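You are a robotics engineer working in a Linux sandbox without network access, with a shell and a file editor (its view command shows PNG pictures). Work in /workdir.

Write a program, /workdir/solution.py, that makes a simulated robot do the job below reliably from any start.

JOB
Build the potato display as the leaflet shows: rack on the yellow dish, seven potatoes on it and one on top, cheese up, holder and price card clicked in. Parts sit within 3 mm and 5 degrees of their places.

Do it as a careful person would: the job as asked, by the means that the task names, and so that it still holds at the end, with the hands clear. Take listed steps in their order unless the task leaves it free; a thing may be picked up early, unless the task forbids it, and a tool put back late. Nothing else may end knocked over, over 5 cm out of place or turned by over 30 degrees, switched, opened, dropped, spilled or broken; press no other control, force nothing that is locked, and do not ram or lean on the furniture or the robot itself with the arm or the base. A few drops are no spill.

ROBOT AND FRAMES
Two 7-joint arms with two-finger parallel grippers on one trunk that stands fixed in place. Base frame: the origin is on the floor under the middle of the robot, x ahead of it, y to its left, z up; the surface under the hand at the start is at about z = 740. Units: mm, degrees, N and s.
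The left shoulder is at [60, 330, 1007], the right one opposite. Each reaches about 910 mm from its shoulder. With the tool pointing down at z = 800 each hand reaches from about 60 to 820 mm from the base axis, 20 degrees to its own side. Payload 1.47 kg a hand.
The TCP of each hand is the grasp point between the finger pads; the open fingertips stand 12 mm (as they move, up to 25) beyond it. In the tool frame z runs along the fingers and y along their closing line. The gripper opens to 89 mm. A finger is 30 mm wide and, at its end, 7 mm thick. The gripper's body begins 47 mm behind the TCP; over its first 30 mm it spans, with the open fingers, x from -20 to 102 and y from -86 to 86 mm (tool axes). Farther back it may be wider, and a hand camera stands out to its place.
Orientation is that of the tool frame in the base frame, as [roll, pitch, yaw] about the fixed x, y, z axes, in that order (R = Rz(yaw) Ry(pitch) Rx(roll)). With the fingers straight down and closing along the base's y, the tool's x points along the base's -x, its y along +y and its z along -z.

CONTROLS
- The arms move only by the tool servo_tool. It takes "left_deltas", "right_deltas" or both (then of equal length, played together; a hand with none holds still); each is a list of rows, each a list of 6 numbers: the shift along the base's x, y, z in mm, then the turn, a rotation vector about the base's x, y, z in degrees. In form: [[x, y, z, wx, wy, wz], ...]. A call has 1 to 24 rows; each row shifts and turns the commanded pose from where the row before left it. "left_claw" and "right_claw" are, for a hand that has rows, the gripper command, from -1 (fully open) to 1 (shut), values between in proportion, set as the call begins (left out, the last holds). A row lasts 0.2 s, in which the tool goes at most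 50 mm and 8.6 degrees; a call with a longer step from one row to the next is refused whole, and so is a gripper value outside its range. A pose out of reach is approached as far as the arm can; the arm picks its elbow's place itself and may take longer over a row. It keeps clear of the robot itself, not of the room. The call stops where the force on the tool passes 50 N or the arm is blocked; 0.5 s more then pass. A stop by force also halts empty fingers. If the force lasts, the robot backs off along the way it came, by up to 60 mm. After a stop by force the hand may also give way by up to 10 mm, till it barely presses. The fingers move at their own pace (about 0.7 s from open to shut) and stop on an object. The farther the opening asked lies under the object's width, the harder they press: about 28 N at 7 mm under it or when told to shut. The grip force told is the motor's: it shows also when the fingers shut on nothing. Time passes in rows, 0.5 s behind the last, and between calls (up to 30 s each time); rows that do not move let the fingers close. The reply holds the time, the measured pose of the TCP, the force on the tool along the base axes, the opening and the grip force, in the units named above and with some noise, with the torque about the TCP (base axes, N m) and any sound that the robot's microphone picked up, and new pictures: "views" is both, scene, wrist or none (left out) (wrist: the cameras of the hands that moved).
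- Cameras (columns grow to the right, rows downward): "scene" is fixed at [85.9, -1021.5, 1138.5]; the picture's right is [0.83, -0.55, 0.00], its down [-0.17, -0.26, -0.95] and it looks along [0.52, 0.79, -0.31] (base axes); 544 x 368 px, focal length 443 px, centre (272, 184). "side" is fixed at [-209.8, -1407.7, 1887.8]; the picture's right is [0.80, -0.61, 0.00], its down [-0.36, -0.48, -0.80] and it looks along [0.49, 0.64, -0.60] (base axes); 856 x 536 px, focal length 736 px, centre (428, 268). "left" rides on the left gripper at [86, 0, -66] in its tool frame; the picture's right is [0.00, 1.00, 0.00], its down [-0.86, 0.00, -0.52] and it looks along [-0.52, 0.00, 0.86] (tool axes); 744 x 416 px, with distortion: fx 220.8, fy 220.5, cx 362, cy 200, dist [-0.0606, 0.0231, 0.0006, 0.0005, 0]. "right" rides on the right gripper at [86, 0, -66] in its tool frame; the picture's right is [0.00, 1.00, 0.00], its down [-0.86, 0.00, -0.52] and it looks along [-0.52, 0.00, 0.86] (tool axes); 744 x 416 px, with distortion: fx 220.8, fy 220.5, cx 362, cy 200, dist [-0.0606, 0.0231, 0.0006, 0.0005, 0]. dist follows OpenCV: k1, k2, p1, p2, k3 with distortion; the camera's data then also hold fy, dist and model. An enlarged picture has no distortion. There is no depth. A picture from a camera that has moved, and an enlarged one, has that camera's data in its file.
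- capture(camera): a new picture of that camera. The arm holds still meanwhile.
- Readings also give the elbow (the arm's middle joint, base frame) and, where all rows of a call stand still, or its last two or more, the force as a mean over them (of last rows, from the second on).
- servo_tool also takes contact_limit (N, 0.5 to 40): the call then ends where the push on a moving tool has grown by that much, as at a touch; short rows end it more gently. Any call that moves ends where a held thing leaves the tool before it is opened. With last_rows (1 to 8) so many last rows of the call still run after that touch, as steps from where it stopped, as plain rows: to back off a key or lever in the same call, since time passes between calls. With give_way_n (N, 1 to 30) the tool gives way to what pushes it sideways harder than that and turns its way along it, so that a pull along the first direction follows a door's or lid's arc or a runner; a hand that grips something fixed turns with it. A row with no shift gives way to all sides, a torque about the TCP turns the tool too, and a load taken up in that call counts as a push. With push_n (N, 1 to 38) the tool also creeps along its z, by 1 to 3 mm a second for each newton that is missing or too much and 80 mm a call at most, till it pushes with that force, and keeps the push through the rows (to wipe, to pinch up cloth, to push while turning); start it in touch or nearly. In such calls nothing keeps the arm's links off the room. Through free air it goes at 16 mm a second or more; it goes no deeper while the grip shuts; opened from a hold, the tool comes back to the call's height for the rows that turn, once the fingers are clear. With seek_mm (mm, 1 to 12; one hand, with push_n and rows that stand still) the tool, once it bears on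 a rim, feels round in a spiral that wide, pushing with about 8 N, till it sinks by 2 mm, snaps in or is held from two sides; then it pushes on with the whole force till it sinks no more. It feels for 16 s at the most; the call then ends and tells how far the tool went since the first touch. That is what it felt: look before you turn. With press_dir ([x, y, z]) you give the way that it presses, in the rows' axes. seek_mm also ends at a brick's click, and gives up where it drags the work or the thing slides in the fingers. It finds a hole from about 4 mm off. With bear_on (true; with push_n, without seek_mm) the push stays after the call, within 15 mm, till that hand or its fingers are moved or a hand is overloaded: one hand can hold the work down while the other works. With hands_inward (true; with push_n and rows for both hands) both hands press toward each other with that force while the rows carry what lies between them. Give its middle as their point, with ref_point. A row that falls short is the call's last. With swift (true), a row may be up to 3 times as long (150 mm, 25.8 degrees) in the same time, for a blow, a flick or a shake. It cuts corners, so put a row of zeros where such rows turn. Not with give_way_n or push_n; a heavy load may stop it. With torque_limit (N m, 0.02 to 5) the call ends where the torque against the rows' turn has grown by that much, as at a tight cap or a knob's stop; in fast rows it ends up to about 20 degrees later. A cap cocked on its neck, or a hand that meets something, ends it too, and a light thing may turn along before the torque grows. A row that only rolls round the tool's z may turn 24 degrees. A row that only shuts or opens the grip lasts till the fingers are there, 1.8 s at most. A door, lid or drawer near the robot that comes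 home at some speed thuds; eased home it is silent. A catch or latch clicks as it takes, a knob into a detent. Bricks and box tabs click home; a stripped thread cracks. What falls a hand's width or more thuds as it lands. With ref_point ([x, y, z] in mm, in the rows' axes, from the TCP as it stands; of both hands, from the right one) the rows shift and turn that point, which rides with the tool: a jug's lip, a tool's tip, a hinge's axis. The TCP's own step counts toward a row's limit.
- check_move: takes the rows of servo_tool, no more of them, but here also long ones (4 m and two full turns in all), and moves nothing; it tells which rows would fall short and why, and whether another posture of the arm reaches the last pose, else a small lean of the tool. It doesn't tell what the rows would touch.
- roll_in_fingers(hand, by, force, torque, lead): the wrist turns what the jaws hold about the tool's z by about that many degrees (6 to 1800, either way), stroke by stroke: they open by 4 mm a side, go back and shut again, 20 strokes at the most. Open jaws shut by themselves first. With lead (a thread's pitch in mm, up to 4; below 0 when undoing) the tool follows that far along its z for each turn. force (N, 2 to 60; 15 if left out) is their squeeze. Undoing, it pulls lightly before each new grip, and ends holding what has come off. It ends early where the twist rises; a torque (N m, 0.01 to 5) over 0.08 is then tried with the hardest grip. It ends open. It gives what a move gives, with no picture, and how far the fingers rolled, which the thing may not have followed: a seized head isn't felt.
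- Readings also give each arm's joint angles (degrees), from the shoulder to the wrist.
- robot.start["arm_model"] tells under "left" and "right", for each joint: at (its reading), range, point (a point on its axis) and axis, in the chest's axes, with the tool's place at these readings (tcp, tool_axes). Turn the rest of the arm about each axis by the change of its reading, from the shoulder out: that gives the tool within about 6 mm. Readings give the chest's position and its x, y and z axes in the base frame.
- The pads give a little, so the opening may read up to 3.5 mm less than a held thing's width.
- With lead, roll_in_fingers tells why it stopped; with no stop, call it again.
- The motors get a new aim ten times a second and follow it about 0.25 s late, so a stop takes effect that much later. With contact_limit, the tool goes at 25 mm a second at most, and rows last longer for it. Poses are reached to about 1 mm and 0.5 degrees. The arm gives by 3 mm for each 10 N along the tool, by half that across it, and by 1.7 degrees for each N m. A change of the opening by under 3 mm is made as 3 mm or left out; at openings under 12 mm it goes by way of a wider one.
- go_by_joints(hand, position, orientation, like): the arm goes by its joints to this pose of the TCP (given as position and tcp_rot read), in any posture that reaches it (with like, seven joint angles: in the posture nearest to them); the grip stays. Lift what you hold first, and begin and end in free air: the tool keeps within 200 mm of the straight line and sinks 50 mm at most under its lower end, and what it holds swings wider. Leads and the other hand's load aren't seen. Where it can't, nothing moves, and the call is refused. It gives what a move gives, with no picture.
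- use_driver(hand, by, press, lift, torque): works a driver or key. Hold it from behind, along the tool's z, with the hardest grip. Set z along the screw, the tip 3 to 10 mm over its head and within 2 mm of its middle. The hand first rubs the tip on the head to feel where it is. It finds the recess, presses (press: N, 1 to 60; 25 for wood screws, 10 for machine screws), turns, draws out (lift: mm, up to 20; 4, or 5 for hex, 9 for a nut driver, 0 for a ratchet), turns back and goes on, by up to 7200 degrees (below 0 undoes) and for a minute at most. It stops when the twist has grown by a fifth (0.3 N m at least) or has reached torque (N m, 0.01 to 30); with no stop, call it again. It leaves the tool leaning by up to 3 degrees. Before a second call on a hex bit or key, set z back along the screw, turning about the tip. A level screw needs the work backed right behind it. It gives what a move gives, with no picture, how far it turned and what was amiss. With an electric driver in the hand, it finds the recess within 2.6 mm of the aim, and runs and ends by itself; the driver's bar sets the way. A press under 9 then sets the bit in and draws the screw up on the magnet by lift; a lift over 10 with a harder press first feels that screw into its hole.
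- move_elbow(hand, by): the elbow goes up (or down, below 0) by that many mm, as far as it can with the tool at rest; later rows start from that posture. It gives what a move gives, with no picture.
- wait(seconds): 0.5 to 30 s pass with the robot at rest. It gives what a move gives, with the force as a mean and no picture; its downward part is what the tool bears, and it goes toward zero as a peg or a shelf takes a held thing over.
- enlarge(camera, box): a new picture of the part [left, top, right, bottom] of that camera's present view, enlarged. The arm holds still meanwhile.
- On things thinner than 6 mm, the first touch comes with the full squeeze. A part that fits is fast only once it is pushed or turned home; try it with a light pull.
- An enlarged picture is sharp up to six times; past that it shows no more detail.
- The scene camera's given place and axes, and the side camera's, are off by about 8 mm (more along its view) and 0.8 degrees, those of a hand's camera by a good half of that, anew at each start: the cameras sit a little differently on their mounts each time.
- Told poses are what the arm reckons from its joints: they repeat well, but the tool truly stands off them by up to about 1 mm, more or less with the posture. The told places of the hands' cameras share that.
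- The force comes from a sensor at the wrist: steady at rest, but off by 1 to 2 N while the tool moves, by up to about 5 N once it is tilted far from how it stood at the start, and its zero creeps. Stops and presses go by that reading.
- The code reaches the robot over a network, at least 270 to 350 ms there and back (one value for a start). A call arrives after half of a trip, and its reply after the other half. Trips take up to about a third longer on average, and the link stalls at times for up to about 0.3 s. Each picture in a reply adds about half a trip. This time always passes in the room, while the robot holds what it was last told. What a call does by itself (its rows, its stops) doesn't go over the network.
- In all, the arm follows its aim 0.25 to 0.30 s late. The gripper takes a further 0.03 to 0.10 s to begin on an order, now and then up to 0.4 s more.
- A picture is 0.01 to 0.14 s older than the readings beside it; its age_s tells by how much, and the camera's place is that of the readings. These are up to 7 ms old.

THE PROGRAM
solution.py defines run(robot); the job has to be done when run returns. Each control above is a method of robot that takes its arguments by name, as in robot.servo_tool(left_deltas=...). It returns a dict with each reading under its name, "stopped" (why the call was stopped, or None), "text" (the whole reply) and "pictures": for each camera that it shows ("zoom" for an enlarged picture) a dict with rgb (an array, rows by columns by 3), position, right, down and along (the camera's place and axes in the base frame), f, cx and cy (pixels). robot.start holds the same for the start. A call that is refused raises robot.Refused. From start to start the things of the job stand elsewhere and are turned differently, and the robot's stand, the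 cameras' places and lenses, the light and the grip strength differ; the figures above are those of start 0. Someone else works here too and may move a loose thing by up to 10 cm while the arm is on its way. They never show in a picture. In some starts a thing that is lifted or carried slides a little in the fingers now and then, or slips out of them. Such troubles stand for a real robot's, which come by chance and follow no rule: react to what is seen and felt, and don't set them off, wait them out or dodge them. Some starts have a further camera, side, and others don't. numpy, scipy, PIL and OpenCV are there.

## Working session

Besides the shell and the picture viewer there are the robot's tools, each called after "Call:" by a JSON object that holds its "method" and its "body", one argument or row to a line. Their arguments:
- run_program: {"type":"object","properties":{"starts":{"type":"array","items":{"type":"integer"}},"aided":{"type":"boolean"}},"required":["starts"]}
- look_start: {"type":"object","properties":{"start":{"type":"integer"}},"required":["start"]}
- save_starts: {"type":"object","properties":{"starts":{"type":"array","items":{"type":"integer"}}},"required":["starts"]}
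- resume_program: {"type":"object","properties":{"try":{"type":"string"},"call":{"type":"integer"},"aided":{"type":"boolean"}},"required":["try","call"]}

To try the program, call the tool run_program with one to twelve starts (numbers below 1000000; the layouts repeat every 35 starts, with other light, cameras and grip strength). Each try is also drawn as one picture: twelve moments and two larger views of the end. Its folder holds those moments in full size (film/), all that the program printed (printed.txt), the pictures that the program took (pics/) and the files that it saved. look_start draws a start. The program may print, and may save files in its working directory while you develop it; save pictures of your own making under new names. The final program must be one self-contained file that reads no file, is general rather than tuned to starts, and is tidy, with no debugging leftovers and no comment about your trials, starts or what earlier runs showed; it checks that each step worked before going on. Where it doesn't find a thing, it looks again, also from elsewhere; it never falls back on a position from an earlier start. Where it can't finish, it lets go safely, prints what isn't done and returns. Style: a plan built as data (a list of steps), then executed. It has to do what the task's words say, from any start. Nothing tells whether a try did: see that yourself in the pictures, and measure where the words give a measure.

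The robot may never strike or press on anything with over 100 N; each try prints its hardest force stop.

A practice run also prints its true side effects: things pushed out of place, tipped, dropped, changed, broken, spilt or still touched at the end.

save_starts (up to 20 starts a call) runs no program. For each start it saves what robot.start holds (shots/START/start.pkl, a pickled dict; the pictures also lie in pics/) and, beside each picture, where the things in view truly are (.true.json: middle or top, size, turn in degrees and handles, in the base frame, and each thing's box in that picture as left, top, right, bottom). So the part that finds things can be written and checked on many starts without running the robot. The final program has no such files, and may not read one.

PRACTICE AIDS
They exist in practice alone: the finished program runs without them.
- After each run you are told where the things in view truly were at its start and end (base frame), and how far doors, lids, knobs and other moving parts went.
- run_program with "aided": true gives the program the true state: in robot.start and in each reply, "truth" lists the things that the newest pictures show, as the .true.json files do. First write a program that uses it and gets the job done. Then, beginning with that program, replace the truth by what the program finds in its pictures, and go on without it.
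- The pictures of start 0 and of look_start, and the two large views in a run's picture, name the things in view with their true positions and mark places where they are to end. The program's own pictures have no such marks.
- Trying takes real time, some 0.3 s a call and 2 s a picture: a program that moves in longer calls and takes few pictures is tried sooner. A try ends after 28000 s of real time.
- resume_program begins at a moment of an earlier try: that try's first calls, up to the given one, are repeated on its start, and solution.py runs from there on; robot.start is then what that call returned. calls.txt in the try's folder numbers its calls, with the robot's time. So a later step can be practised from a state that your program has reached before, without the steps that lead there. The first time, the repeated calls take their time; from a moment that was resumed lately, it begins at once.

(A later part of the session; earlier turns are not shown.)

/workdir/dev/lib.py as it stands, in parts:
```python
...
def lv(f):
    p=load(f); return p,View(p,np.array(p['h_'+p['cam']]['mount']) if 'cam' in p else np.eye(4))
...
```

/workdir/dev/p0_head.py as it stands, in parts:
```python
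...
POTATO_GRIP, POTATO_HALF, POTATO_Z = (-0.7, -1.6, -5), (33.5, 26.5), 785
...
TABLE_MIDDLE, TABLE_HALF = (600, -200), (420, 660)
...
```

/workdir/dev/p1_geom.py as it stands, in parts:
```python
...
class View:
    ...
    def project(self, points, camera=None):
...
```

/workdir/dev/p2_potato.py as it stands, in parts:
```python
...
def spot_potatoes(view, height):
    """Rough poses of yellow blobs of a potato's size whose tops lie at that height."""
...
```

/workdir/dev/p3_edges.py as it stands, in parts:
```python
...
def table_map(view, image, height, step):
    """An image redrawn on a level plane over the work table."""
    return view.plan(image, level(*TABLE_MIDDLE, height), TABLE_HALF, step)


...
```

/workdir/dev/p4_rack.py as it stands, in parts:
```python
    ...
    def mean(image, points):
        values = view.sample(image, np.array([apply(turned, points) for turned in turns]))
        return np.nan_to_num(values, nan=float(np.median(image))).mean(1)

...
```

```bash
cd /workdir/runs/023_start78; awk '$1>=196 && $1<=203 || $1>=505 && $1<=553 || $1>=630 && $1<=637' trace.txt | cut -c1-170
```

```text
196 297 takepotato r 1 [442.6, 7.0, 824.3] [-179.9, -0.1, 9.4] F [-0.1, 0.0, 0.0] w 65.5 [42, 18, 0, 118, 0, 43, 32] None
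198 299 takepotato r 3 [443.1, 8.8, 803.9] [-179.9, 0.0, 9.4] F [-0.1, -0.1, 0.3] w 65.5 [42, 21, 0, 119, 0, 40, 32] None
199 300 takepotato r 1 [443.2, 8.8, 804.3] [-179.9, -0.1, 9.4] F [-0.1, -0.1, 0.3] w 65.5 [42, 21, 0, 119, 0, 40, 32] None
200 302 takepotato r 5 [442.7, 9.1, 779.5] [-179.9, -0.1, 9.4] F [-0.3, -0.4, 0.0] w 65.5 [42, 24, 0, 119, 0, 37, 32] None
201 305 takepotato r 2 [442.8, 9.1, 779.7] [-179.9, -0.1, 9.4] F [-0.6, -0.7, 2.6] w 52.3 [42, 24, 0, 119, 0, 37, 32] None
202 307 setpotato r 6 [442.1, 9.0, 913.2] [-179.9, -0.1, 9.4] F [0.0, -0.2, 0.0] w 38.2 [41, 11, 0, 113, 0, 56, 32] stopped in row 6 (right hand): the held thing left the
203 308 recover l 1 [399.4, 400.0, 1080.4] [-180.0, -10.2, -0.4] F [-0.3, -0.1, -0.4] w 88.9 [28, -41, -29, 131, -19, 76, 6] None
505 801 takepotato l 6 [520.8, 190.2, 779.1] [-179.7, -0.3, -168.8] F [-0.4, -0.8, -0.3] w 64.7 [50, 24, -33, 125, 22, 37, -168] None
506 802 takepotato l 2 [520.9, 189.9, 779.9] [-179.7, -0.2, -168.7] F [-0.1, 0.5, 0.6] w 52.3 [50, 24, -33, 125, 22, 37, -168] None
507 805 moveaside l 7 [521.3, 189.7, 935.8] [-179.7, -0.3, -168.8] F [-0.3, -0.3, -1.1] w 52.3 [53, 5, -38, 117, 4, 59, -155] None
508 808 moveaside l 11 [329.9, -51.3, 934.9] [-179.6, -0.2, -179.9] F [-0.3, -0.2, -0.7] w 52.3 [70, 1, -15, 121, 1, 58, -126] None
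509 810 moveaside l 6 [330.3, -51.3, 790.1] [-179.6, -0.2, -179.9] F [-0.4, -0.1, -0.9] w 52.3 [67, 16, -12, 129, 7, 35, -130] None
510 813 moveaside l 11 [330.2, -51.5, 775.9] [-179.6, -0.2, -179.9] F [-0.1, -0.6, -0.2] w 52.3 [66, 18, -11, 129, 7, 32, -131] stopped in row 10 (left hand): the force o
511 814 moveaside l 2 [330.2, -51.5, 775.8] [-179.6, -0.2, -179.9] F [-0.5, -0.1, 0.0] w 64.0 [66, 18, -11, 129, 7, 32, -131] None
512 816 moveaside l 3 [330.1, -51.2, 820.9] [-179.5, -0.1, -179.9] F [-0.5, -0.3, -0.2] w 64.0 [66, 12, -12, 128, 4, 39, -129] None
513 818 fetchpotato l 5 [329.5, -51.3, 935.6] [-179.5, -0.1, -179.9] F [-0.3, 0.0, -0.3] w 64.0 [65, 1, -11, 121, 1, 57, -126] None
514 824 fetchpotato l 24 [481.5, 126.1, 1019.0] [179.7, -27.4, -20.1] F [-0.4, -0.1, -0.2] w 64.0 [31, -20, -5, 139, -8, 34, 12] None
515 825 fetchpotato l 3 [499.9, 148.4, 1029.5] [179.9, -30.8, -0.3] F [-0.6, -0.2, 0.5] w 64.0 [21, -19, 5, 136, -20, 36, 39] None
516 826 fetchpotato l 1 [500.2, 148.4, 1029.5] [179.8, -30.8, -0.2] F [0.1, -0.2, 0.0] w 64.0 [21, -19, 5, 136, -19, 36, 39] None
518 828 fetchpotato l 1 [500.2, 148.4, 1029.5] [179.8, -30.8, -0.2] F [-0.4, 0.0, -0.4] w 64.0 [21, -19, 5, 136, -19, 36, 39] None
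520 835 takepotato l 24 [617.9, 117.2, 942.5] [179.9, -2.5, -162.1] F [-0.4, -0.3, 0.0] w 64.0 [30, 28, -13, 83, 8, 71, -146] None
521 836 takepotato l 2 [627.3, 114.2, 935.1] [179.8, 0.1, -176.0] F [-0.3, -0.2, 0.1] w 64.0 [29, 29, -11, 84, 5, 68, -158] None
522 838 takepotato l 5 [627.4, 114.7, 825.1] [179.8, 0.1, -175.9] F [-0.5, -0.3, -0.1] w 64.0 [30, 36, -11, 92, 8, 53, -160] None
523 839 takepotato l 1 [627.4, 114.9, 825.3] [179.8, 0.1, -175.9] F [-0.6, -0.4, 0.2] w 64.0 [30, 35, -11, 92, 8, 53, -160] None
525 841 takepotato l 2 [626.9, 115.1, 805.4] [179.8, 0.0, -175.3] F [-0.3, -0.2, 0.0] w 64.0 [29, 37, -10, 93, 8, 51, -159] None
526 842 takepotato l 1 [626.9, 115.1, 805.7] [179.8, 0.1, -175.4] F [-0.4, -0.3, 0.3] w 64.0 [29, 37, -10, 93, 8, 51, -159] None
527 843 takepotato l 1 [627.8, 114.6, 804.4] [179.8, 0.1, -175.4] F [-0.2, -0.1, 0.3] w 64.0 [29, 37, -10, 92, 8, 51, -159] None
528 844 takepotato l 1 [627.8, 114.6, 804.6] [179.8, 0.1, -175.4] F [-0.4, 0.0, 0.3] w 64.0 [29, 37, -10, 92, 8, 51, -159] None
529 846 takepotato l 1 [627.9, 115.2, 805.4] [-179.7, -0.1, -175.4] F [-0.6, -0.1, 0.0] w 64.0 [29, 37, -10, 93, 8, 51, -160] None
530 847 takepotato l 1 [628.1, 115.2, 805.4] [-179.8, -0.1, -175.4] F [-0.2, 0.1, 0.1] w 64.0 [29, 37, -10, 92, 8, 51, -160] None
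531 849 takepotato l 6 [628.1, 115.2, 779.0] [-179.8, -0.1, -175.4] F [-0.1, -0.2, 0.1] w 64.0 [30, 40, -11, 93, 10, 48, -161] None
532 850 takepotato l 2 [627.9, 115.6, 779.5] [-179.8, -0.1, -175.4] F [-0.6, 0.2, 0.2] w 52.3 [30, 40, -11, 93, 10, 48, -161] None
533 853 moveaside l 7 [627.9, 115.4, 933.5] [-179.8, -0.2, -175.4] F [-0.5, -0.4, -1.2] w 52.3 [31, 29, -13, 84, 7, 68, -159] None
534 856 moveaside l 12 [330.4, -50.0, 934.7] [-179.7, 0.0, 179.7] F [-0.1, 0.3, -0.3] w 51.5 [52, 1, 3, 121, 0, 57, -126] None
535 858 moveaside l 6 [334.3, -53.7, 802.3] [-179.0, 0.5, 179.8] F [-1.0, 4.5, 23.0] w 49.9 [54, 15, 0, 129, 0, 35, -126] None
536 859 moveaside l 1 [334.4, -54.1, 802.3] [-179.0, 0.5, 179.8] F [-0.6, 3.7, 22.0] w 49.9 [54, 15, 0, 129, 0, 35, -126] None
537 860 moveaside l 1 [334.3, -54.2, 802.1] [-179.0, 0.5, 179.8] F [-0.5, 3.3, 22.0] w 49.9 [54, 15, 0, 129, 0, 35, -126] None
538 862 moveaside l 1 [334.9, -52.8, 799.5] [179.7, 0.9, -179.6] F [0.8, 5.7, 36.9] w 51.1 [55, 16, 0, 128, -1, 36, -124] None
539 863 moveaside l 1 [334.8, -52.4, 799.0] [179.6, 0.8, -179.7] F [0.8, 6.0, 37.5] w 51.5 [55, 16, 0, 128, -1, 36, -124] None
540 864 moveaside l 1 [334.9, -52.3, 798.8] [179.5, 0.8, -179.8] F [0.9, 6.4, 37.2] w 51.5 [55, 16, 0, 128, -1, 36, -124] None
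541 865 moveaside l 1 [334.2, -51.7, 797.1] [179.9, 0.6, -179.6] F [4.2, 9.3, 46.8] w 55.0 [55, 16, 0, 128, -1, 36, -124] None
542 866 moveaside l 1 [325.9, -51.4, 782.2] [-179.8, -0.4, 179.7] F [0.4, -0.3, 21.4] w 65.9 [54, 17, 1, 130, 0, 34, -126] None
543 867 moveaside l 1 [325.9, -51.4, 782.2] [-179.8, -0.4, 179.7] F [0.4, -0.2, 21.6] w 65.9 [54, 17, 1, 130, 0, 34, -126] None
544 868 recover l 1 [325.8, -51.3, 782.1] [-179.8, -0.4, 179.7] F [0.9, -0.5, 21.4] w 65.9 [54, 17, 1, 130, 0, 34, -126] None
545 871 recover l 7 [321.6, -45.8, 921.4] [179.5, -1.3, 179.7] F [0.0, -0.3, -0.4] w 51.9 [52, 1, 3, 123, 1, 57, -126] None
546 872 recover l 1 [321.5, -45.6, 920.9] [179.5, -1.3, 179.7] F [-0.3, -0.1, -0.7] w 51.9 [52, 2, 3, 123, 1, 57, -126] None
547 873 recover l 1 [321.5, -45.7, 921.0] [179.5, -1.3, 179.7] F [-0.5, 0.0, -0.9] w 51.9 [52, 2, 3, 123, 1, 57, -126] None
548 874 recover l 1 [325.6, -51.5, 935.5] [-179.8, -0.5, 179.7] F [-0.4, 0.0, -1.0] w 51.9 [52, 1, 3, 121, 0, 58, -126] None
549 877 recover l 9 [628.2, 114.1, 934.2] [-179.6, -0.1, -175.4] F [-0.1, -0.1, -0.8] w 51.9 [30, 29, -12, 84, 7, 68, -159] None
550 879 recover l 5 [628.1, 114.6, 819.4] [-179.7, -0.2, -175.3] F [0.1, -0.2, -0.2] w 51.9 [30, 36, -12, 92, 9, 53, -160] None
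551 882 recover l 14 [627.8, 114.9, 778.8] [-179.7, -0.3, -175.3] F [-0.4, -0.3, -0.6] w 51.9 [29, 40, -10, 93, 10, 48, -160] None
552 884 recover l 2 [627.8, 114.8, 778.8] [-179.7, -0.3, -175.3] F [-0.3, -0.3, 0.3] w 65.9 [29, 40, -10, 93, 10, 48, -160] None
553 886 recover l 3 [627.5, 114.8, 809.4] [-179.7, -0.2, -175.3] F [-0.6, -0.2, 0.3] w 65.9 [29, 37, -10, 92, 8, 52, -160] None
630 998 takepotato r 1 [433.2, 94.8, 803.3] [179.9, -0.1, 92.7] F [0.0, -0.1, -0.2] w 81.9 [30, 32, 21, 105, -15, 46, -34] None
631 1000 takepotato r 1 [433.2, 94.9, 804.0] [-179.4, 0.2, 92.7] F [0.0, 0.6, 0.1] w 81.9 [30, 32, 21, 104, -15, 48, -34] None
632 1001 takepotato r 1 [433.5, 95.2, 804.4] [-179.5, 0.2, 92.7] F [0.0, 0.4, 0.1] w 81.9 [30, 32, 21, 104, -15, 48, -34] None
633 1003 takepotato r 6 [433.7, 94.3, 779.7] [179.9, -0.1, 92.7] F [0.0, 0.2, -0.3] w 81.9 [31, 34, 20, 105, -16, 44, -33] None
634 1005 takepotato r 2 [433.7, 94.3, 780.0] [179.8, -0.1, 93.2] F [-0.2, 0.3, 0.6] w 66.7 [30, 34, 20, 105, -16, 44, -34] None
635 1006 moveaside r 4 [434.2, 93.6, 860.1] [179.9, -0.1, 93.2] F [0.0, 0.1, -1.2] w 66.7 [28, 26, 23, 102, -12, 54, -36] None
636 1008 moveaside r 6 [330.1, -51.9, 860.1] [179.5, -0.2, 90.4] F [0.1, 0.3, -0.8] w 66.7 [21, -7, 25, 143, 4, 43, -48] None
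637 1010 moveaside r 3 [336.2, -44.6, 840.8] [179.6, -0.6, 90.4] F [-1.8, -0.2, 4.1] w 66.3 [21, -2, 25, 143, 2, 39, -46] stopped in row 3 (right hand): the force on the 
```

```bash
cd /workdir/runs/023_start72; grep -E "ACT|GRIP|TROUBLE|!" log.txt | cut -c1-210 | sed -n '8,60p'; grep -c fallenpotato log.txt; tail -30 log.txt | cut -c1-150 | head -24
```

```text
    GRIP (520.7 -12.9 782.3 yaw -177.8 tilt 0.3) right (180, 0, 65)
ACT back left potato on the rack #205 306s R [11, 7, 0, 99, -2, 64, 12] [146, -313, 1292]
    GRIP (521.9 73.6 782.5 yaw 175.2 tilt 0.3) right (180, 0, 65)
ACT right potato on the rack #246 366s R [-4, 7, 16, 100, -5, 64, 14] [145, -321, 1292]
    GRIP (619.0 -14.1 781.8 yaw 179.2 tilt 0.3) right (180, 0, 65)
ACT middle potato on the rack #287 426s R [-15, 8, 28, 99, -6, 65, 15] [149, -328, 1291]
    GRIP (522.6 159.4 782.2 yaw 0.2 tilt 0.3) right (0, 0, 65)
  TROUBLE #298 ['x', 'setpotato', 'fetchpotato', 'takepotato'] the potato is not where it was
ACT middle potato on the rack #306 455s R [28, 50, 38, 55, -28, 82, 58] [268, -184, 1162]
    GRIP (528.6 100.0 782.3 yaw -1.7 tilt 0.4) right (0, 0, 65)
ACT left potato on the rack #345 511s R [-20, 8, 34, 99, -7, 64, 16] [149, -332, 1291]
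    GRIP (619.6 72.2 782.0 yaw -4.8 tilt 0.4) right (0, 0, 65)
    ! #365 setpotato 541s r [618.8, 70.8, 880.0] [-0.8, -0.3, -0.3] 38.7 [19, 56, 35, 54, -29, 77, 52] stopped in row 5 (right hand): the held thing left the tool; the commanded pose is now the measured one
  TROUBLE #365 ['x', 'setpotato'] the right hand was stopped
ACT left potato on the rack #379 557s R [-26, 8, 40, 100, -9, 64, 17] [149, -336, 1291]
    GRIP (716.6 -15.2 781.7 yaw 3.2 tilt 0.3) left (0, 20, 65)
    GRIP (407.2 17.0 778.1 yaw -0.0 tilt 0.3) right (0, 0, 65)
ACT front right potato on the rack #497 738s R [9, 7, 2, 99, -2, 64, 12] [145, -314, 1292]
    GRIP (621.2 158.0 782.0 yaw -175.7 tilt 0.4) left (180, 0, 65)
    GRIP (718.0 70.7 781.5 yaw 177.2 tilt 0.4) left (180, 20, 65)
    GRIP (597.8 18.0 770.7 yaw -31.1 tilt 73.2) right (0, -10, 86)
    GRIP (519.3 3.3 782.2 yaw 77.3 tilt 0.3) right (0, 0, 65)
ACT front left potato on the rack #641 954s R [50, 8, -42, 100, 4, 64, 8] [138, -290, 1291]
    GRIP (369.7 61.8 767.1 yaw 161.7 tilt 73.3) right (0, -10, 86)
    GRIP (518.3 2.2 782.6 yaw 77.9 tilt 0.3) right (0, 0, 65)
    ! #694 setpotato 1046s r [520.2, 0.8, 870.6] [-0.4, -0.7, -0.5] 38.7 [17, 26, 22, 101, -11, 56, -35] stopped in row 5 (right hand): the held thing left the tool; the commanded pose is now the measured one
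  TROUBLE #694 ['x', 'setpotato'] the right hand was stopped
ACT front left potato on the rack #708 1064s R [4, 7, 8, 100, -3, 64, 13] [145, -317, 1292]
    GRIP (570.2 -19.7 774.2 yaw 60.3 tilt 73.0) right (0, -10, 86)
    GRIP (520.7 4.2 782.8 yaw 75.4 tilt 0.3) right (0, 0, 65)
ACT potato on top #849 1261s R [11, 6, 0, 100, -2, 64, 12] [144, -313, 1292]
    ! #892 fallenpotato 1333s r [715.3, -467.1, 940.7] [-0.1, -0.4, -0.1] 88.9 [-6, 64, -21, 23, 14, 101, -37] right hand out of reach, approached as far as the arm can: row 15 (row 15: the arm is stretched; sh
    ! #893 fallenpotato 1334s r [712.7, -468.6, 940.0] [0.2, -0.5, -0.3] 88.9 [-7, 65, -21, 21, 15, 102, -30] right hand out of reach, approached as far as the arm can: row 2 (row 2: the arm is stretched; short
    ! #896 fallenpotato 1338s r [710.0, -470.9, 939.7] [0.0, -0.4, -0.2] 88.9 [-8, 64, -21, 22, 17, 102, -19] right hand out of reach, approached as far as the arm can: row 2 (row 2: the arm is stretched; short
    ! #967 fallenpotato 1442s r [552.7, -774.6, 938.4] [0.0, -0.6, 0.3] 88.9 [-38, 65, -23, 21, 19, 103, -8] right hand out of reach, approached as far as the arm can: row 20 (row 20: the arm is stretched; shor
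    ! #974 fallenpotato 1453s r [596.1, -785.4, 939.5] [-0.1, -0.4, 0.0] 88.9 [-37, 64, 0, 24, -8, 92, -94] right hand out of reach, approached as far as the arm can: row 7 (row 7: the arm is stretched; short b
    ! #975 fallenpotato 1454s r [593.4, -785.0, 938.2] [-0.1, -0.5, 0.1] 88.9 [-37, 64, -1, 24, -8, 93, -90] right hand out of reach, approached as far as the arm can: row 1 (row 1: the arm is stretched; short 
    ! #978 fallenpotato 1457s r [591.2, -783.7, 937.5] [0.1, -0.7, 0.0] 88.9 [-37, 64, -1, 24, -8, 93, -87] right hand out of reach, approached as far as the arm can: row 1 (row 1: the arm is stretched; short b
    ! #979 fallenpotato 1458s r [588.9, -783.4, 937.5] [0.2, -0.5, 0.1] 88.9 [-37, 63, -1, 24, -7, 93, -83] right hand out of reach, approached as far as the arm can: row 1 (row 1: the arm is stretched; short b
    ! #982 fallenpotato 1462s r [587.6, -782.7, 937.2] [0.3, -0.3, 0.2] 88.9 [-37, 62, -4, 27, -4, 92, -82] right hand out of reach, approached as far as the arm can: row 1 (row 1: the arm is stretched; short b
    ! #983 fallenpotato 1463s r [586.3, -782.4, 937.1] [0.0, -0.8, 0.0] 88.9 [-37, 64, -5, 24, -4, 94, -78] right hand out of reach, approached as far as the arm can: row 1 (row 1: the arm is stretched; short b
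ACT potato on top #993 1474s R [-33, 49, -9, 51, -1, 82, -79] [268, -477, 1161]
    ! #1213 fallenpotato 1827s r [594.9, -782.6, 940.0] [0.4, -0.1, -0.4] 88.9 [-34, 64, -16, 24, 6, 92, -92] right hand out of reach, approached as far as the arm can: row 8 (row 8: the arm is stretched; short
    ! #1214 fallenpotato 1828s r [593.4, -782.5, 940.0] [0.2, -0.3, -0.2] 88.9 [-34, 64, -16, 24, 6, 93, -90] right hand out of reach, approached as far as the arm can: row 1 (row 1: the arm is stretched; short
    ! #1217 fallenpotato 1831s r [591.9, -782.2, 939.5] [0.3, -0.3, -0.3] 88.9 [-34, 64, -16, 24, 6, 93, -88] right hand out of reach, approached as far as the arm can: row 1 (row 1: the arm is stretched; short
    ! #1218 fallenpotato 1832s r [589.6, -781.8, 938.9] [-0.1, -0.3, -0.2] 88.9 [-35, 65, -16, 21, 6, 95, -84] right hand out of reach, approached as far as the arm can: row 1 (row 1: the arm is stretched; shor
    ! #1221 fallenpotato 1836s r [586.5, -781.0, 937.0] [0.3, -0.3, -0.2] 88.9 [-35, 66, -16, 20, 7, 96, -80] right hand out of reach, approached as far as the arm can: row 1 (row 1: the arm is stretched; short
    ! #1222 fallenpotato 1837s r [584.6, -779.7, 937.2] [0.1, -0.4, -0.2] 88.9 [-35, 65, -16, 21, 7, 96, -77] right hand out of reach, approached as far as the arm can: row 1 (row 1: the arm is stretched; short
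ACT potato on top #1232 1848s R [-29, 49, -18, 51, 6, 83, -78] [275, -469, 1160]
    ! #1292 fallenpotato 1914s r [594.3, -784.9, 939.7] [-0.1, -0.4, 0.1] 88.9 [-34, 62, -14, 28, 4, 90, -93] right hand out of reach, approached as far as the arm can: row 8 (row 8: the arm is stretched; short
    ! #1293 fallenpotato 1915s r [592.7, -785.4, 939.1] [0.1, -0.4, -0.2] 88.9 [-35, 66, -14, 20, 5, 94, -89] right hand out of reach, approached as far as the arm can: row 1 (row 1: the arm is stretched; short
    ! #1296 fallenpotato 1919s r [590.5, -784.2, 937.2] [-0.1, -0.2, -0.1] 88.9 [-35, 64, -14, 24, 5, 93, -86] right hand out of reach, approached as far as the arm can: row 1 (row 1: the arm is stretched; shor
    ! #1297 fallenpotato 1920s r [588.5, -784.2, 937.6] [0.0, -0.6, -0.1] 88.9 [-35, 66, -14, 20, 5, 95, -82] right hand out of reach, approached as far as the arm can: row 1 (row 1: the arm is stretched; short
136
    366_fetchpotato_rz see_potato None 0 T(704 -279 835 yaw -94 tilt 0)
    368_fetchpotato_rz see_potato None 0 T(704 -279 835 yaw -94 tilt 0)
    369_fetchpotato_rz see_potato None 0 T(704 -279 835 yaw -94 tilt 0)
    370_fetchpotato_rz see_potato None 0 T(704 -279 835 yaw -94 tilt 0)
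    371_fetchpotato_rz see_potato None 0 T(704 -279 835 yaw -94 tilt 0)
    372_fetchpotato_rz see_potato None 0 T(704 -279 835 yaw -94 tilt 0)
    373_fetchpotato_rz see_potato None 0 T(704 -279 835 yaw -94 tilt 0)
    374_fetchpotato_rz see_potato None 0 T(704 -279 835 yaw -94 tilt 0)
    375_fetchpotato_rz see_potato None 0 T(704 -279 835 yaw -94 tilt 0)
    376_fetchpotato_rz see_potato None 0 T(704 -279 835 yaw -94 tilt 0)
    377_fetchpotato_rz see_potato None 0 T(704 -279 835 yaw -94 tilt 0)
    378_fetchpotato_rz see_potato None 0 T(704 -279 835 yaw -94 tilt 0)
    379_fallenpotato_rz see_potato None 0 T(704 -279 835 yaw -94 tilt 0)
    ! #1525 fallenpotato 2173s r [594.6, -786.1, 939.1] [0.1, -0.5, -0.5] 88.9 [-36, 63, -8, 26, -1, 91, -92] right hand out of reach, approached as f
    ! #1526 fallenpotato 2174s r [592.3, -786.6, 939.3] [0.1, -0.4, -0.4] 88.9 [-36, 64, -8, 24, -1, 92, -88] right hand out of reach, approached as f
    ! #1529 fallenpotato 2177s r [591.3, -786.5, 938.1] [-0.2, -0.4, -0.3] 88.9 [-36, 64, -9, 23, 0, 93, -86] right hand out of reach, approached as f
    ! #1530 fallenpotato 2178s r [588.9, -785.7, 938.1] [0.2, -0.7, -0.4] 88.9 [-36, 65, -9, 22, 0, 94, -82] right hand out of reach, approached as fa
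    ! #1533 fallenpotato 2182s r [586.9, -784.5, 937.1] [0.1, -0.5, 0.0] 88.9 [-36, 65, -9, 22, 0, 95, -78] right hand out of reach, approached as far
    ! #1534 fallenpotato 2183s r [584.2, -783.9, 936.6] [0.1, -0.4, -0.6] 88.9 [-36, 65, -10, 21, 1, 96, -74] right hand out of reach, approached as f
    380_findblock_rz see_block (778.5 -512.3 768.0 yaw -126.4 tilt 0.0) 0.78 T(777 -512 754 yaw -126 tilt 0)
ACT block back in its place #1555 2207s R [-12, 2, 0, 116, 11, 32, -20] [123, -343, 1298]
    381_findblock_rz see_block (852.5 -543.3 768.0 yaw -102.2 tilt 0.0) 0.68 T(851 -543 754 yaw -102 tilt 0)
DONE block back in its place #1564 2228s
    382_finddish_rz see_dish (640.2 -228.2 812.2 yaw -93.3 tilt 0.0) 0.88 T(640 -228 776 yaw -93 tilt 0)
```

```bash
cd /workdir/runs/023_start73; grep -E "GRIP|TROUBLE|!" log.txt | cut -c1-210 | sed -n '1,60p'; grep setcard trace.txt | sed -n '1,14p' | cut -c1-170; ls *findblock* | tail -14 | tr '\n' ' '
```

```text
    GRIP (481.3 55.9 783.5 yaw -176.9 tilt 0.3) right (180, 0, 65)
    GRIP (480.9 142.1 783.3 yaw 176.1 tilt 0.6) right (180, 0, 65)
  TROUBLE #209 ['x', 'setpotato', 'fetchpotato', 'takepotato'] the potato is not where it was
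    GRIP (478.6 48.7 783.5 yaw 169.7 tilt 0.4) right (180, 0, 65)
    GRIP (579.7 56.0 782.5 yaw -179.9 tilt 0.3) right (180, 0, 65)
    GRIP (480.7 228.4 783.4 yaw 1.1 tilt 0.2) left (0, 0, 65)
    GRIP (488.9 73.0 782.8 yaw -0.2 tilt 0.3) right (0, 0, 65)
    GRIP (579.3 142.5 782.6 yaw -3.9 tilt 0.6) left (0, 0, 65)
    GRIP (490.1 74.4 783.0 yaw -0.5 tilt 0.1) right (0, 0, 65)
    GRIP (677.2 57.1 782.9 yaw 4.1 tilt 0.2) left (180, 0, 65)
    ! #453 moveaside 674s l [677.1, 55.1, 860.7] [-0.2, 0.0, -0.3] 38.9 [9, 50, 26, 64, -21, 70, -142] stopped in row 4 (left hand): the held thing left the tool; the commanded pose is now the measured one
  TROUBLE #453 ['x', 'setpotato', 'fetchpotato', 'moveaside'] the left hand was stopped
    GRIP (579.4 228.7 782.6 yaw -174.8 tilt 0.6) left (180, 0, 65)
    GRIP (486.6 70.9 783.2 yaw -179.7 tilt 0.4) right (180, 0, 65)
    GRIP (677.5 142.8 782.3 yaw 178.2 tilt 0.2) left (90, 0, 82)
    GRIP (488.5 72.4 783.0 yaw -177.3 tilt 0.5) right (180, 0, 65)
    GRIP (682.8 96.8 767.4 yaw -3.2 tilt 84.6) left (0, -10, 86)
    GRIP (471.3 71.7 783.3 yaw -73.4 tilt 0.2) right (180, 0, 65)
    ! #730 clickin 1069s r [729.4, -177.6, 901.7] [-2.4, -0.1, 6.7] 12.0 [6, 30, 8, 99, -24, 26, 32] heard: snap
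    ! #757 setcard 1107s r [771.8, -490.5, 997.3] [1.3, 0.5, -0.1] 0.0 [-37, 54, 21, 50, 39, 74, -94] heard: thud | stopped in row 6 (right hand): the held thing left the tool; the commanded pose is now the mea
  TROUBLE #757 ['x', 'setcard'] the right hand was stopped
  TROUBLE #775 ['x', 'setcard'] the card is not seen in the block
  TROUBLE #804 ['x', 'setcard'] the fingers did not close on the card
  TROUBLE #822 ['x', 'setcard'] the card is not seen in the block
  TROUBLE #849 ['x', 'setcard'] the fingers did not close on the card
  TROUBLE #879 ['x', 'setcard'] the fingers did not close on the card
744 1089 setcard r 11 [773.3, -490.9, 988.9] [-179.6, -54.8, 58.3] F [1.3, 0.7, -0.8] w 24.0 [-36, 55, 20, 49, 40, 75, -94] None
745 1091 setcard r 6 [773.1, -491.6, 852.9] [-179.7, -54.9, 58.3] F [0.9, 0.5, 0.0] w 24.0 [-37, 63, 20, 56, 41, 65, -105] None
746 1092 setcard r 1 [773.0, -491.7, 853.2] [-179.7, -54.8, 58.3] F [1.2, 0.5, 0.1] w 24.0 [-37, 63, 20, 56, 41, 65, -105] None
748 1094 setcard r 1 [773.0, -491.0, 843.7] [-179.7, -54.9, 58.4] F [1.4, 0.3, -0.2] w 24.0 [-37, 64, 20, 56, 42, 64, -106] None
749 1095 setcard r 1 [772.8, -491.1, 843.3] [-179.7, -54.8, 58.3] F [1.0, 0.9, 0.0] w 24.0 [-37, 64, 20, 57, 42, 64, -106] None
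750 1096 setcard r 1 [772.3, -490.7, 843.5] [179.8, -55.3, 59.2] F [1.2, 0.6, -0.1] w 24.0 [-37, 64, 20, 56, 42, 65, -107] None
751 1097 setcard r 1 [772.2, -490.6, 843.7] [179.9, -55.3, 59.1] F [1.3, 0.6, -0.3] w 24.0 [-37, 64, 20, 56, 42, 65, -107] None
752 1098 setcard r 1 [772.5, -491.5, 843.4] [-179.7, -54.8, 58.8] F [1.1, 0.5, -0.1] w 24.0 [-37, 64, 20, 56, 41, 65, -106] None
753 1099 setcard r 1 [772.5, -491.6, 843.9] [-179.7, -54.8, 58.8] F [1.4, 0.3, -0.1] w 24.0 [-37, 64, 20, 56, 41, 65, -106] None
754 1101 setcard r 5 [771.8, -490.8, 819.0] [179.8, -55.3, 58.7] F [1.4, 0.7, 0.0] w 24.0 [-37, 66, 21, 57, 42, 63, -108] None
755 1103 setcard r 2 [771.5, -490.6, 819.3] [180.0, -55.3, 58.6] F [0.6, 1.3, 0.2] w 1.9 [-37, 66, 21, 57, 42, 63, -108] None
756 1105 setcard r 6 [771.6, -490.8, 864.0] [179.8, -55.3, 58.7] F [0.9, 0.6, -0.6] w 1.9 [-38, 61, 21, 58, 42, 65, -105] None
757 1107 setcard r 6 [771.8, -490.5, 997.3] [179.9, -55.2, 58.6] F [1.3, 0.5, -0.1] w 0.0 [-37, 54, 21, 50, 39, 74, -94] stopped in row 6 (right hand): the held thing lef
793 1171 setcard r 11 [770.6, -474.4, 991.3] [-179.9, -55.3, 57.9] F [0.9, 1.0, 0.1] w 23.5 [-37, 50, 20, 57, 42, 71, -96] None
139_findblock_rz.json 139_findblock_rz.png 141_findblock_rz.json 141_findblock_rz.png 144_findblock_rz.json 144_findblock_rz.png 146_findblock_rz.json 146_findblock_rz.png 149_findblock_rz.json 149_findblock_rz.png 152_findblock_rz.json 152_findblock_rz.png 153_findblock_rz.json 153_findblock_rz.png 
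```

View /workdir/runs/023_start73/film.png

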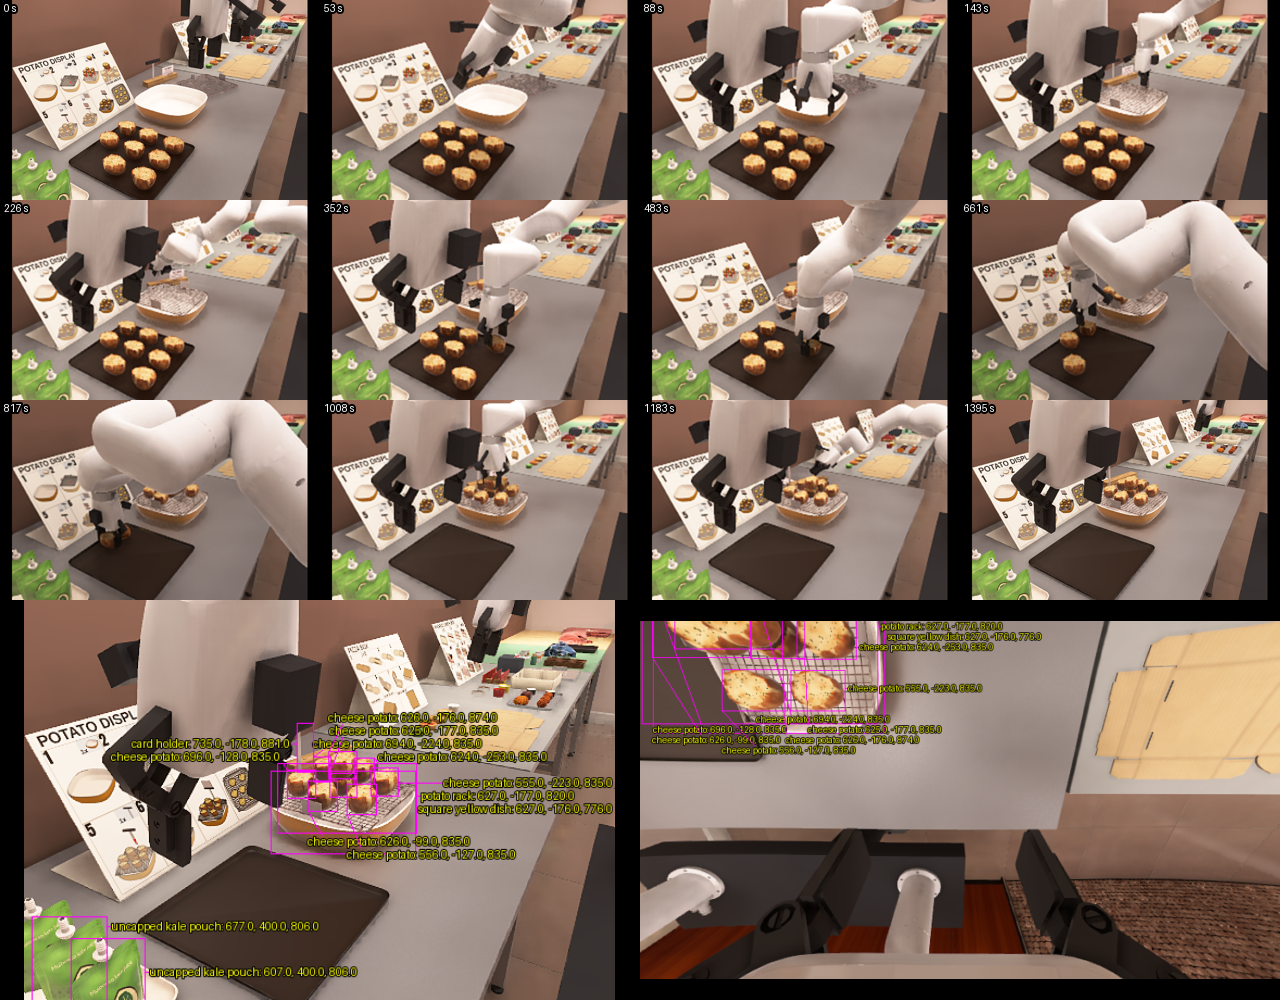

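```bash
cd /workdir/dev; cat lib.py | head -70; ls ../runs/023_start72/*_?w.png | tail -32 | xargs -n1 basename | tr '\n' ' '
```

```text
import glob as _g, os as _o
for _f in sorted(_g.glob(_o.path.dirname(_o.path.abspath(__file__))+'/p[0-9]*_*.py')): exec(compile(open(_f).read(),_f,'exec'))
from util import load, sheet, truth
from PIL import Image
import time, json, glob, os
np.set_printoptions(suppress=True,linewidth=170,precision=2)
def tr(p,name,near=None):
    T=[t for t in (p.get('truth') or []) if t['name']==name]
    if near is not None: T.sort(key=lambda t:np.hypot(*(np.array(t['centre'][:2])-near[:2])))
    return T[0] if T else None
def tcp_of(p): return frame(Rotation.from_euler('xyz',p['rot'],degrees=True).as_matrix(),p['tcp'])
def draw(view,pts,im=None,col=(0,255,0),k=1):
    if im is None: im=cv2.resize(view.rgb.astype('u1'),None,fx=k,fy=k,interpolation=cv2.INTER_CUBIC)
    for u,v in (view.project(np.reshape(pts,(-1,3)))+0.5)*k-0.5:
        if -5<u<5000 and -5<v<5000: cv2.circle(im,(int(u*16),int(v*16)),14,col,-1,cv2.LINE_AA,4)
    return im
def lv(f):
    p=load(f); return p,View(p,np.array(p['h_'+p['cam']]['mount']) if 'cam' in p else np.eye(4))
def show(P): return 'None' if P is None else '(%.1f %.1f %.1f yaw %.1f tilt %.1f)' % (*P[:3, 3], yaw_of(P), tilt_of(P))
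def brief(t): return None if t is None else (t['centre'], t['yaw'], t['tilt'])
def pics(run,n): return sorted(glob.glob(f'../runs/{run}/*{n}*.json'))
_M={}
def mount9(s):
    """rough mount for run 009 from potato pictures and the truth"""
    if s not in _M:
        S=[]
        for f in pics(f'009_start{s}','pot?_[ad]'):
            p=load(f); v=View(p); T=tcp_of(p); t=tr(p,'cheese potato',T[:3,3])
            if t is None or np.hypot(*(np.array(t['centre'][:2])-T[:2,3]))>8: continue
            c=np.array(t['centre'])+[0,0,21]; P,pts,seen=see_potato(v,any_way_round(level(*c)),30)
            if P is not None: S.append((v,apply(level(*c,t['yaw'])@level(0.6,1.4,0),pts),seen))
        r=least_squares(lambda x:np.r_[np.concatenate([(v.project(X,v.told@twist(x))-u).ravel()/4 for v,X,u in S]),x[3:]*8],np.zeros(6))
        _M[s]=twist(r.x)
    return _M[s]
def l9(s,n):
    p=load(f'../runs/009_start{s}/{n}'); return p,View(p,mount9(s))
184_fetchpotato_rw.png 187_fetchpotato_rw.png 210_fetchpotato_lw.png 219_fetchpotato_lw.png 221_fetchpotato_lw.png 223_fetchpotato_rw.png 231_fetchpotato_rw.png 234_fetchpotato_rw.png 282_fetchpotato_lw.png 284_fetchpotato_lw.png 286_fetchpotato_lw.png 288_fetchpotato_rw.png 291_fetchpotato_rw.png 294_fetchpotato_rw.png 307_fetchpotato_lw.png 309_fetchpotato_lw.png 311_fetchpotato_lw.png 313_fetchpotato_rw.png 316_fetchpotato_rw.png 319_fetchpotato_rw.png 331_fetchpotato_lw.png 333_fetchpotato_lw.png 335_fetchpotato_lw.png 337_fetchpotato_rw.png 340_fetchpotato_rw.png 343_fetchpotato_rw.png 355_fetchpotato_lw.png 357_fetchpotato_lw.png 359_fetchpotato_lw.png 361_fetchpotato_rw.png 364_fetchpotato_rw.png 367_fetchpotato_rw.png 
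```

```bash
cd /workdir/dev; cat util.py | grep -A12 "def sheet"; cat > /tmp/a.py <<'EOF'
from lib import *
ims=[]
for f in ['023_start72/210_fetchpotato_lw','023_start72/219_fetchpotato_lw','023_start72/221_fetchpotato_lw','023_start78/106_fetchpotato_lw']:
    p,v=lv('../runs/'+f)
    B=spot_potatoes(v,POTATO_Z)
    im=v.rgb.astype('u1').copy()
    for b in B:
        u=v.project(b[:3,3]).astype(int); cv2.circle(im,tuple(map(int,u)),9,(0,255,0),1)
    print(f,[b[:2,3].astype(int).tolist() for b in B if b[0,3]<790])
    ims.append(im)
Image.fromarray(np.vstack([np.hstack(ims[:2]),np.hstack(ims[2:])])).save('/tmp/s.png')
EOF
PYTHONPATH=. python3 /tmp/a.py
```

```text
def sheet(ims,cols,out,scale=1.0):
    ims=[Image.open(i).convert('RGB') if isinstance(i,str) else Image.fromarray(i) for i in ims]
    if scale!=1: ims=[i.resize((int(i.width*scale),int(i.height*scale)),Image.LANCZOS) for i in ims]
    w=max(i.width for i in ims); h=max(i.height for i in ims)
    W=Image.new('RGB',(w*cols,h*((len(ims)+cols-1)//cols)))
    for k,i in enumerate(ims): W.paste(i,((k%cols)*w,(k//cols)*h))
    W.save(out)
def truth(s):
    things={}
    for f in glob.glob(f'/workdir/shots/{s}/pics/*.true.json'):
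        for t in json.load(open(f))['things']: things[(t['name'],tuple(t['centre']))]=t
    return list(things.values())Traceback (most recent call last):
  File "/tmp/a.py", line 1, in <module>
    from lib import *
  File "/workdir/dev/lib.py", line 2, in <module>
    for _f in sorted(_g.glob(_o.path.dirname(_o.path.abspath(__file__))+'/p[0-9]*_*.py')): exec(compile(open(_f).read(),_f,'exec'))
                                                                                           ~~~~^^^^^^^^^^^^^^^^^^^^^^^^^^^^^^^^^^^^
  File "/workdir/dev/p0_head.py", line 5, in <module>
    import cv2
ModuleNotFoundError: No module named 'cv2'
```

View /tmp/s.png

```text
The path /tmp/s.png does not exist. Please provide a valid path.
```

```bash
cd /workdir/dev; cat > /workdir/dev/py <<'EOF'
#!/bin/sh
cd /workdir/dev; PYTHONPATH=/workdir/dev:$PYTHONPATH exec python3 "$@"
EOF
chmod +x py; ./py /tmp/a.py
```

```text
023_start72/210_fetchpotato_lw [[248, -384], [656, -404], [404, 120], [572, -396], [744, -396], [744, 452], [268, -336], [760, -264], [664, -212], [592, 436], [576, -236], [264, 340], [672, 452], [268, -16], [660, -312], [552, -348], [268, -268], [428, -408], [640, -88], [352, -404], [480, -408], [580, -92], [584, 296]]
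023_start72/219_fetchpotato_lw [[404, 116], [756, -448], [644, -428], [552, -372], [652, -200], [748, -248], [564, -228], [748, 432], [296, -208], [300, 316], [324, -432], [648, -300], [300, -156], [732, -348], [300, 368], [668, 460], [644, -376], [464, -452], [312, -380], [412, -448], [524, -456], [296, 36]]
023_start72/221_fetchpotato_lw [[748, -268], [256, -292], [768, 460], [600, -296], [408, 136], [256, -88], [256, -140], [260, 400], [256, -192], [256, 244], [684, -288], [588, 452], [256, 296], [676, 452], [756, -216], [256, 348], [772, 372], [672, -228], [764, -164], [548, -300], [580, 316], [724, 432], [584, -244], [180, 24], [456, -304], [772, 320], [352, -300], [564, -96]]
023_start78/106_fetchpotato_lw [[608, -404], [728, -396], [628, 116], [432, 92], [472, 52], [232, -380], [700, 452], [700, 344], [788, -24], [624, 344], [708, -256], [548, 440], [696, -352], [780, -392], [624, 444], [608, -280], [432, -404], [312, -392], [364, -396], [548, 340], [688, -208]]
```

View /tmp/s.png

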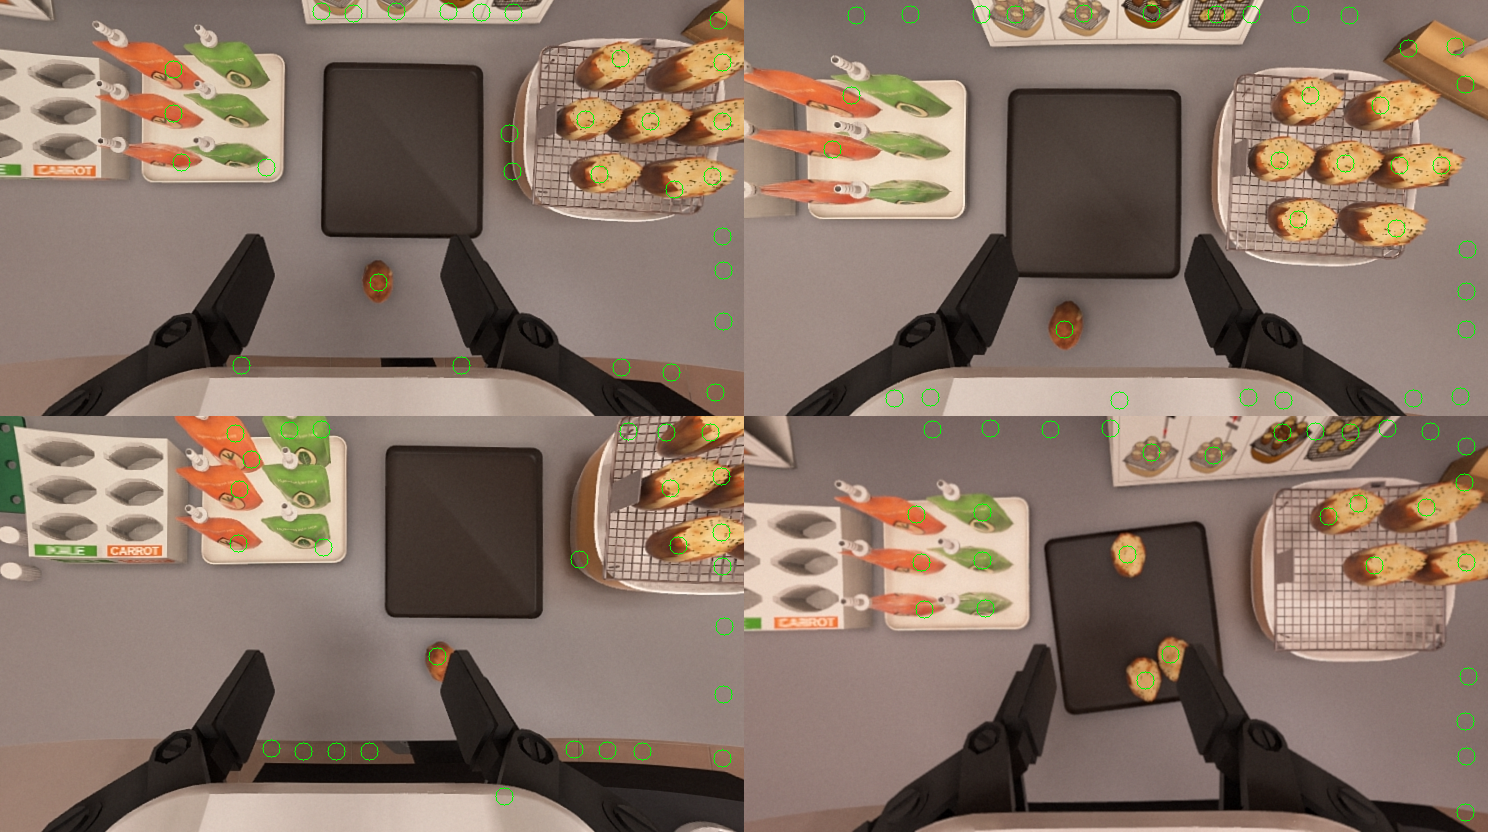

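```bash
cd /workdir/dev; cat > /tmp/a.py <<'EOF'
from lib import *
import pickle
def tint(view):
    rgb = view.rgb / np.median(view.rgb[::4, ::4] / (view.rgb[::4, ::4].mean(-1, keepdims=True) + 1), (0, 1))
    red, green, blue = np.moveaxis(rgb, -1, 0)
    return (np.min([red, 1.6 * green, 2.5 * red - 1.5 * green], 0) - blue) / (red + 40)
rows=[]
for f in sorted(glob.glob('../runs/02[123]*/*fetchpotato_?w.json')+glob.glob('../runs/01[78]*/*fetchpotato_?w.json'))[::2]:
    p,v=lv(f[:-5]); T=[t for t in p['truth'] if t['name']=='cheese potato' and t['centre'][2]<790]
    m=np.nan_to_num(table_map(v,tint(v),POTATO_Z-10,4))
    for t in T:
        r,c=((np.array(t['centre'][:2])-np.array(TABLE_MIDDLE)+TABLE_HALF)/4).round().astype(int)
        patch=m[r-3:r+4,c-3:c+4]
        rows.append((t['tilt'],np.median(patch),np.percentile(patch,15)))
R=np.array(rows)
for lo,hi in ((0,10),(10,60),(60,120),(120,181)):
    S=R[(R[:,0]>=lo)&(R[:,0]<hi)]
    if len(S): print(lo,hi,len(S),np.percentile(S[:,1],[1,5,50,95]),np.percentile(S[:,2],[1,5,50,95]))
ims=[]
for f in ['023_start72/210_fetchpotato_lw','023_start78/106_fetchpotato_lw','023_start78/041_finddish_rz','023_start72/231_fetchpotato_rw']:
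    p,v=lv('../runs/'+f); t=np.clip(tint(v),0,0.5)*510
    ims.append(cv2.resize(cv2.applyColorMap(t.astype('u1'),cv2.COLORMAP_JET)[...,::-1],(558,312)))
Image.fromarray(np.vstack([np.hstack(ims[:2]),np.hstack(ims[2:])])).save('/tmp/s.png')
EOF
./py /tmp/a.py
```

```text
0 10 679 [0.03 0.23 0.33 0.36] [0.02 0.09 0.29 0.33]
10 60 10 [0.35 0.35 0.38 0.39] [0.06 0.16 0.33 0.35]
60 120 23 [0.38 0.43 0.48 0.52] [0.04 0.05 0.35 0.45]
120 181 20 [0.43 0.44 0.46 0.48] [0.01 0.01 0.43 0.46]
```

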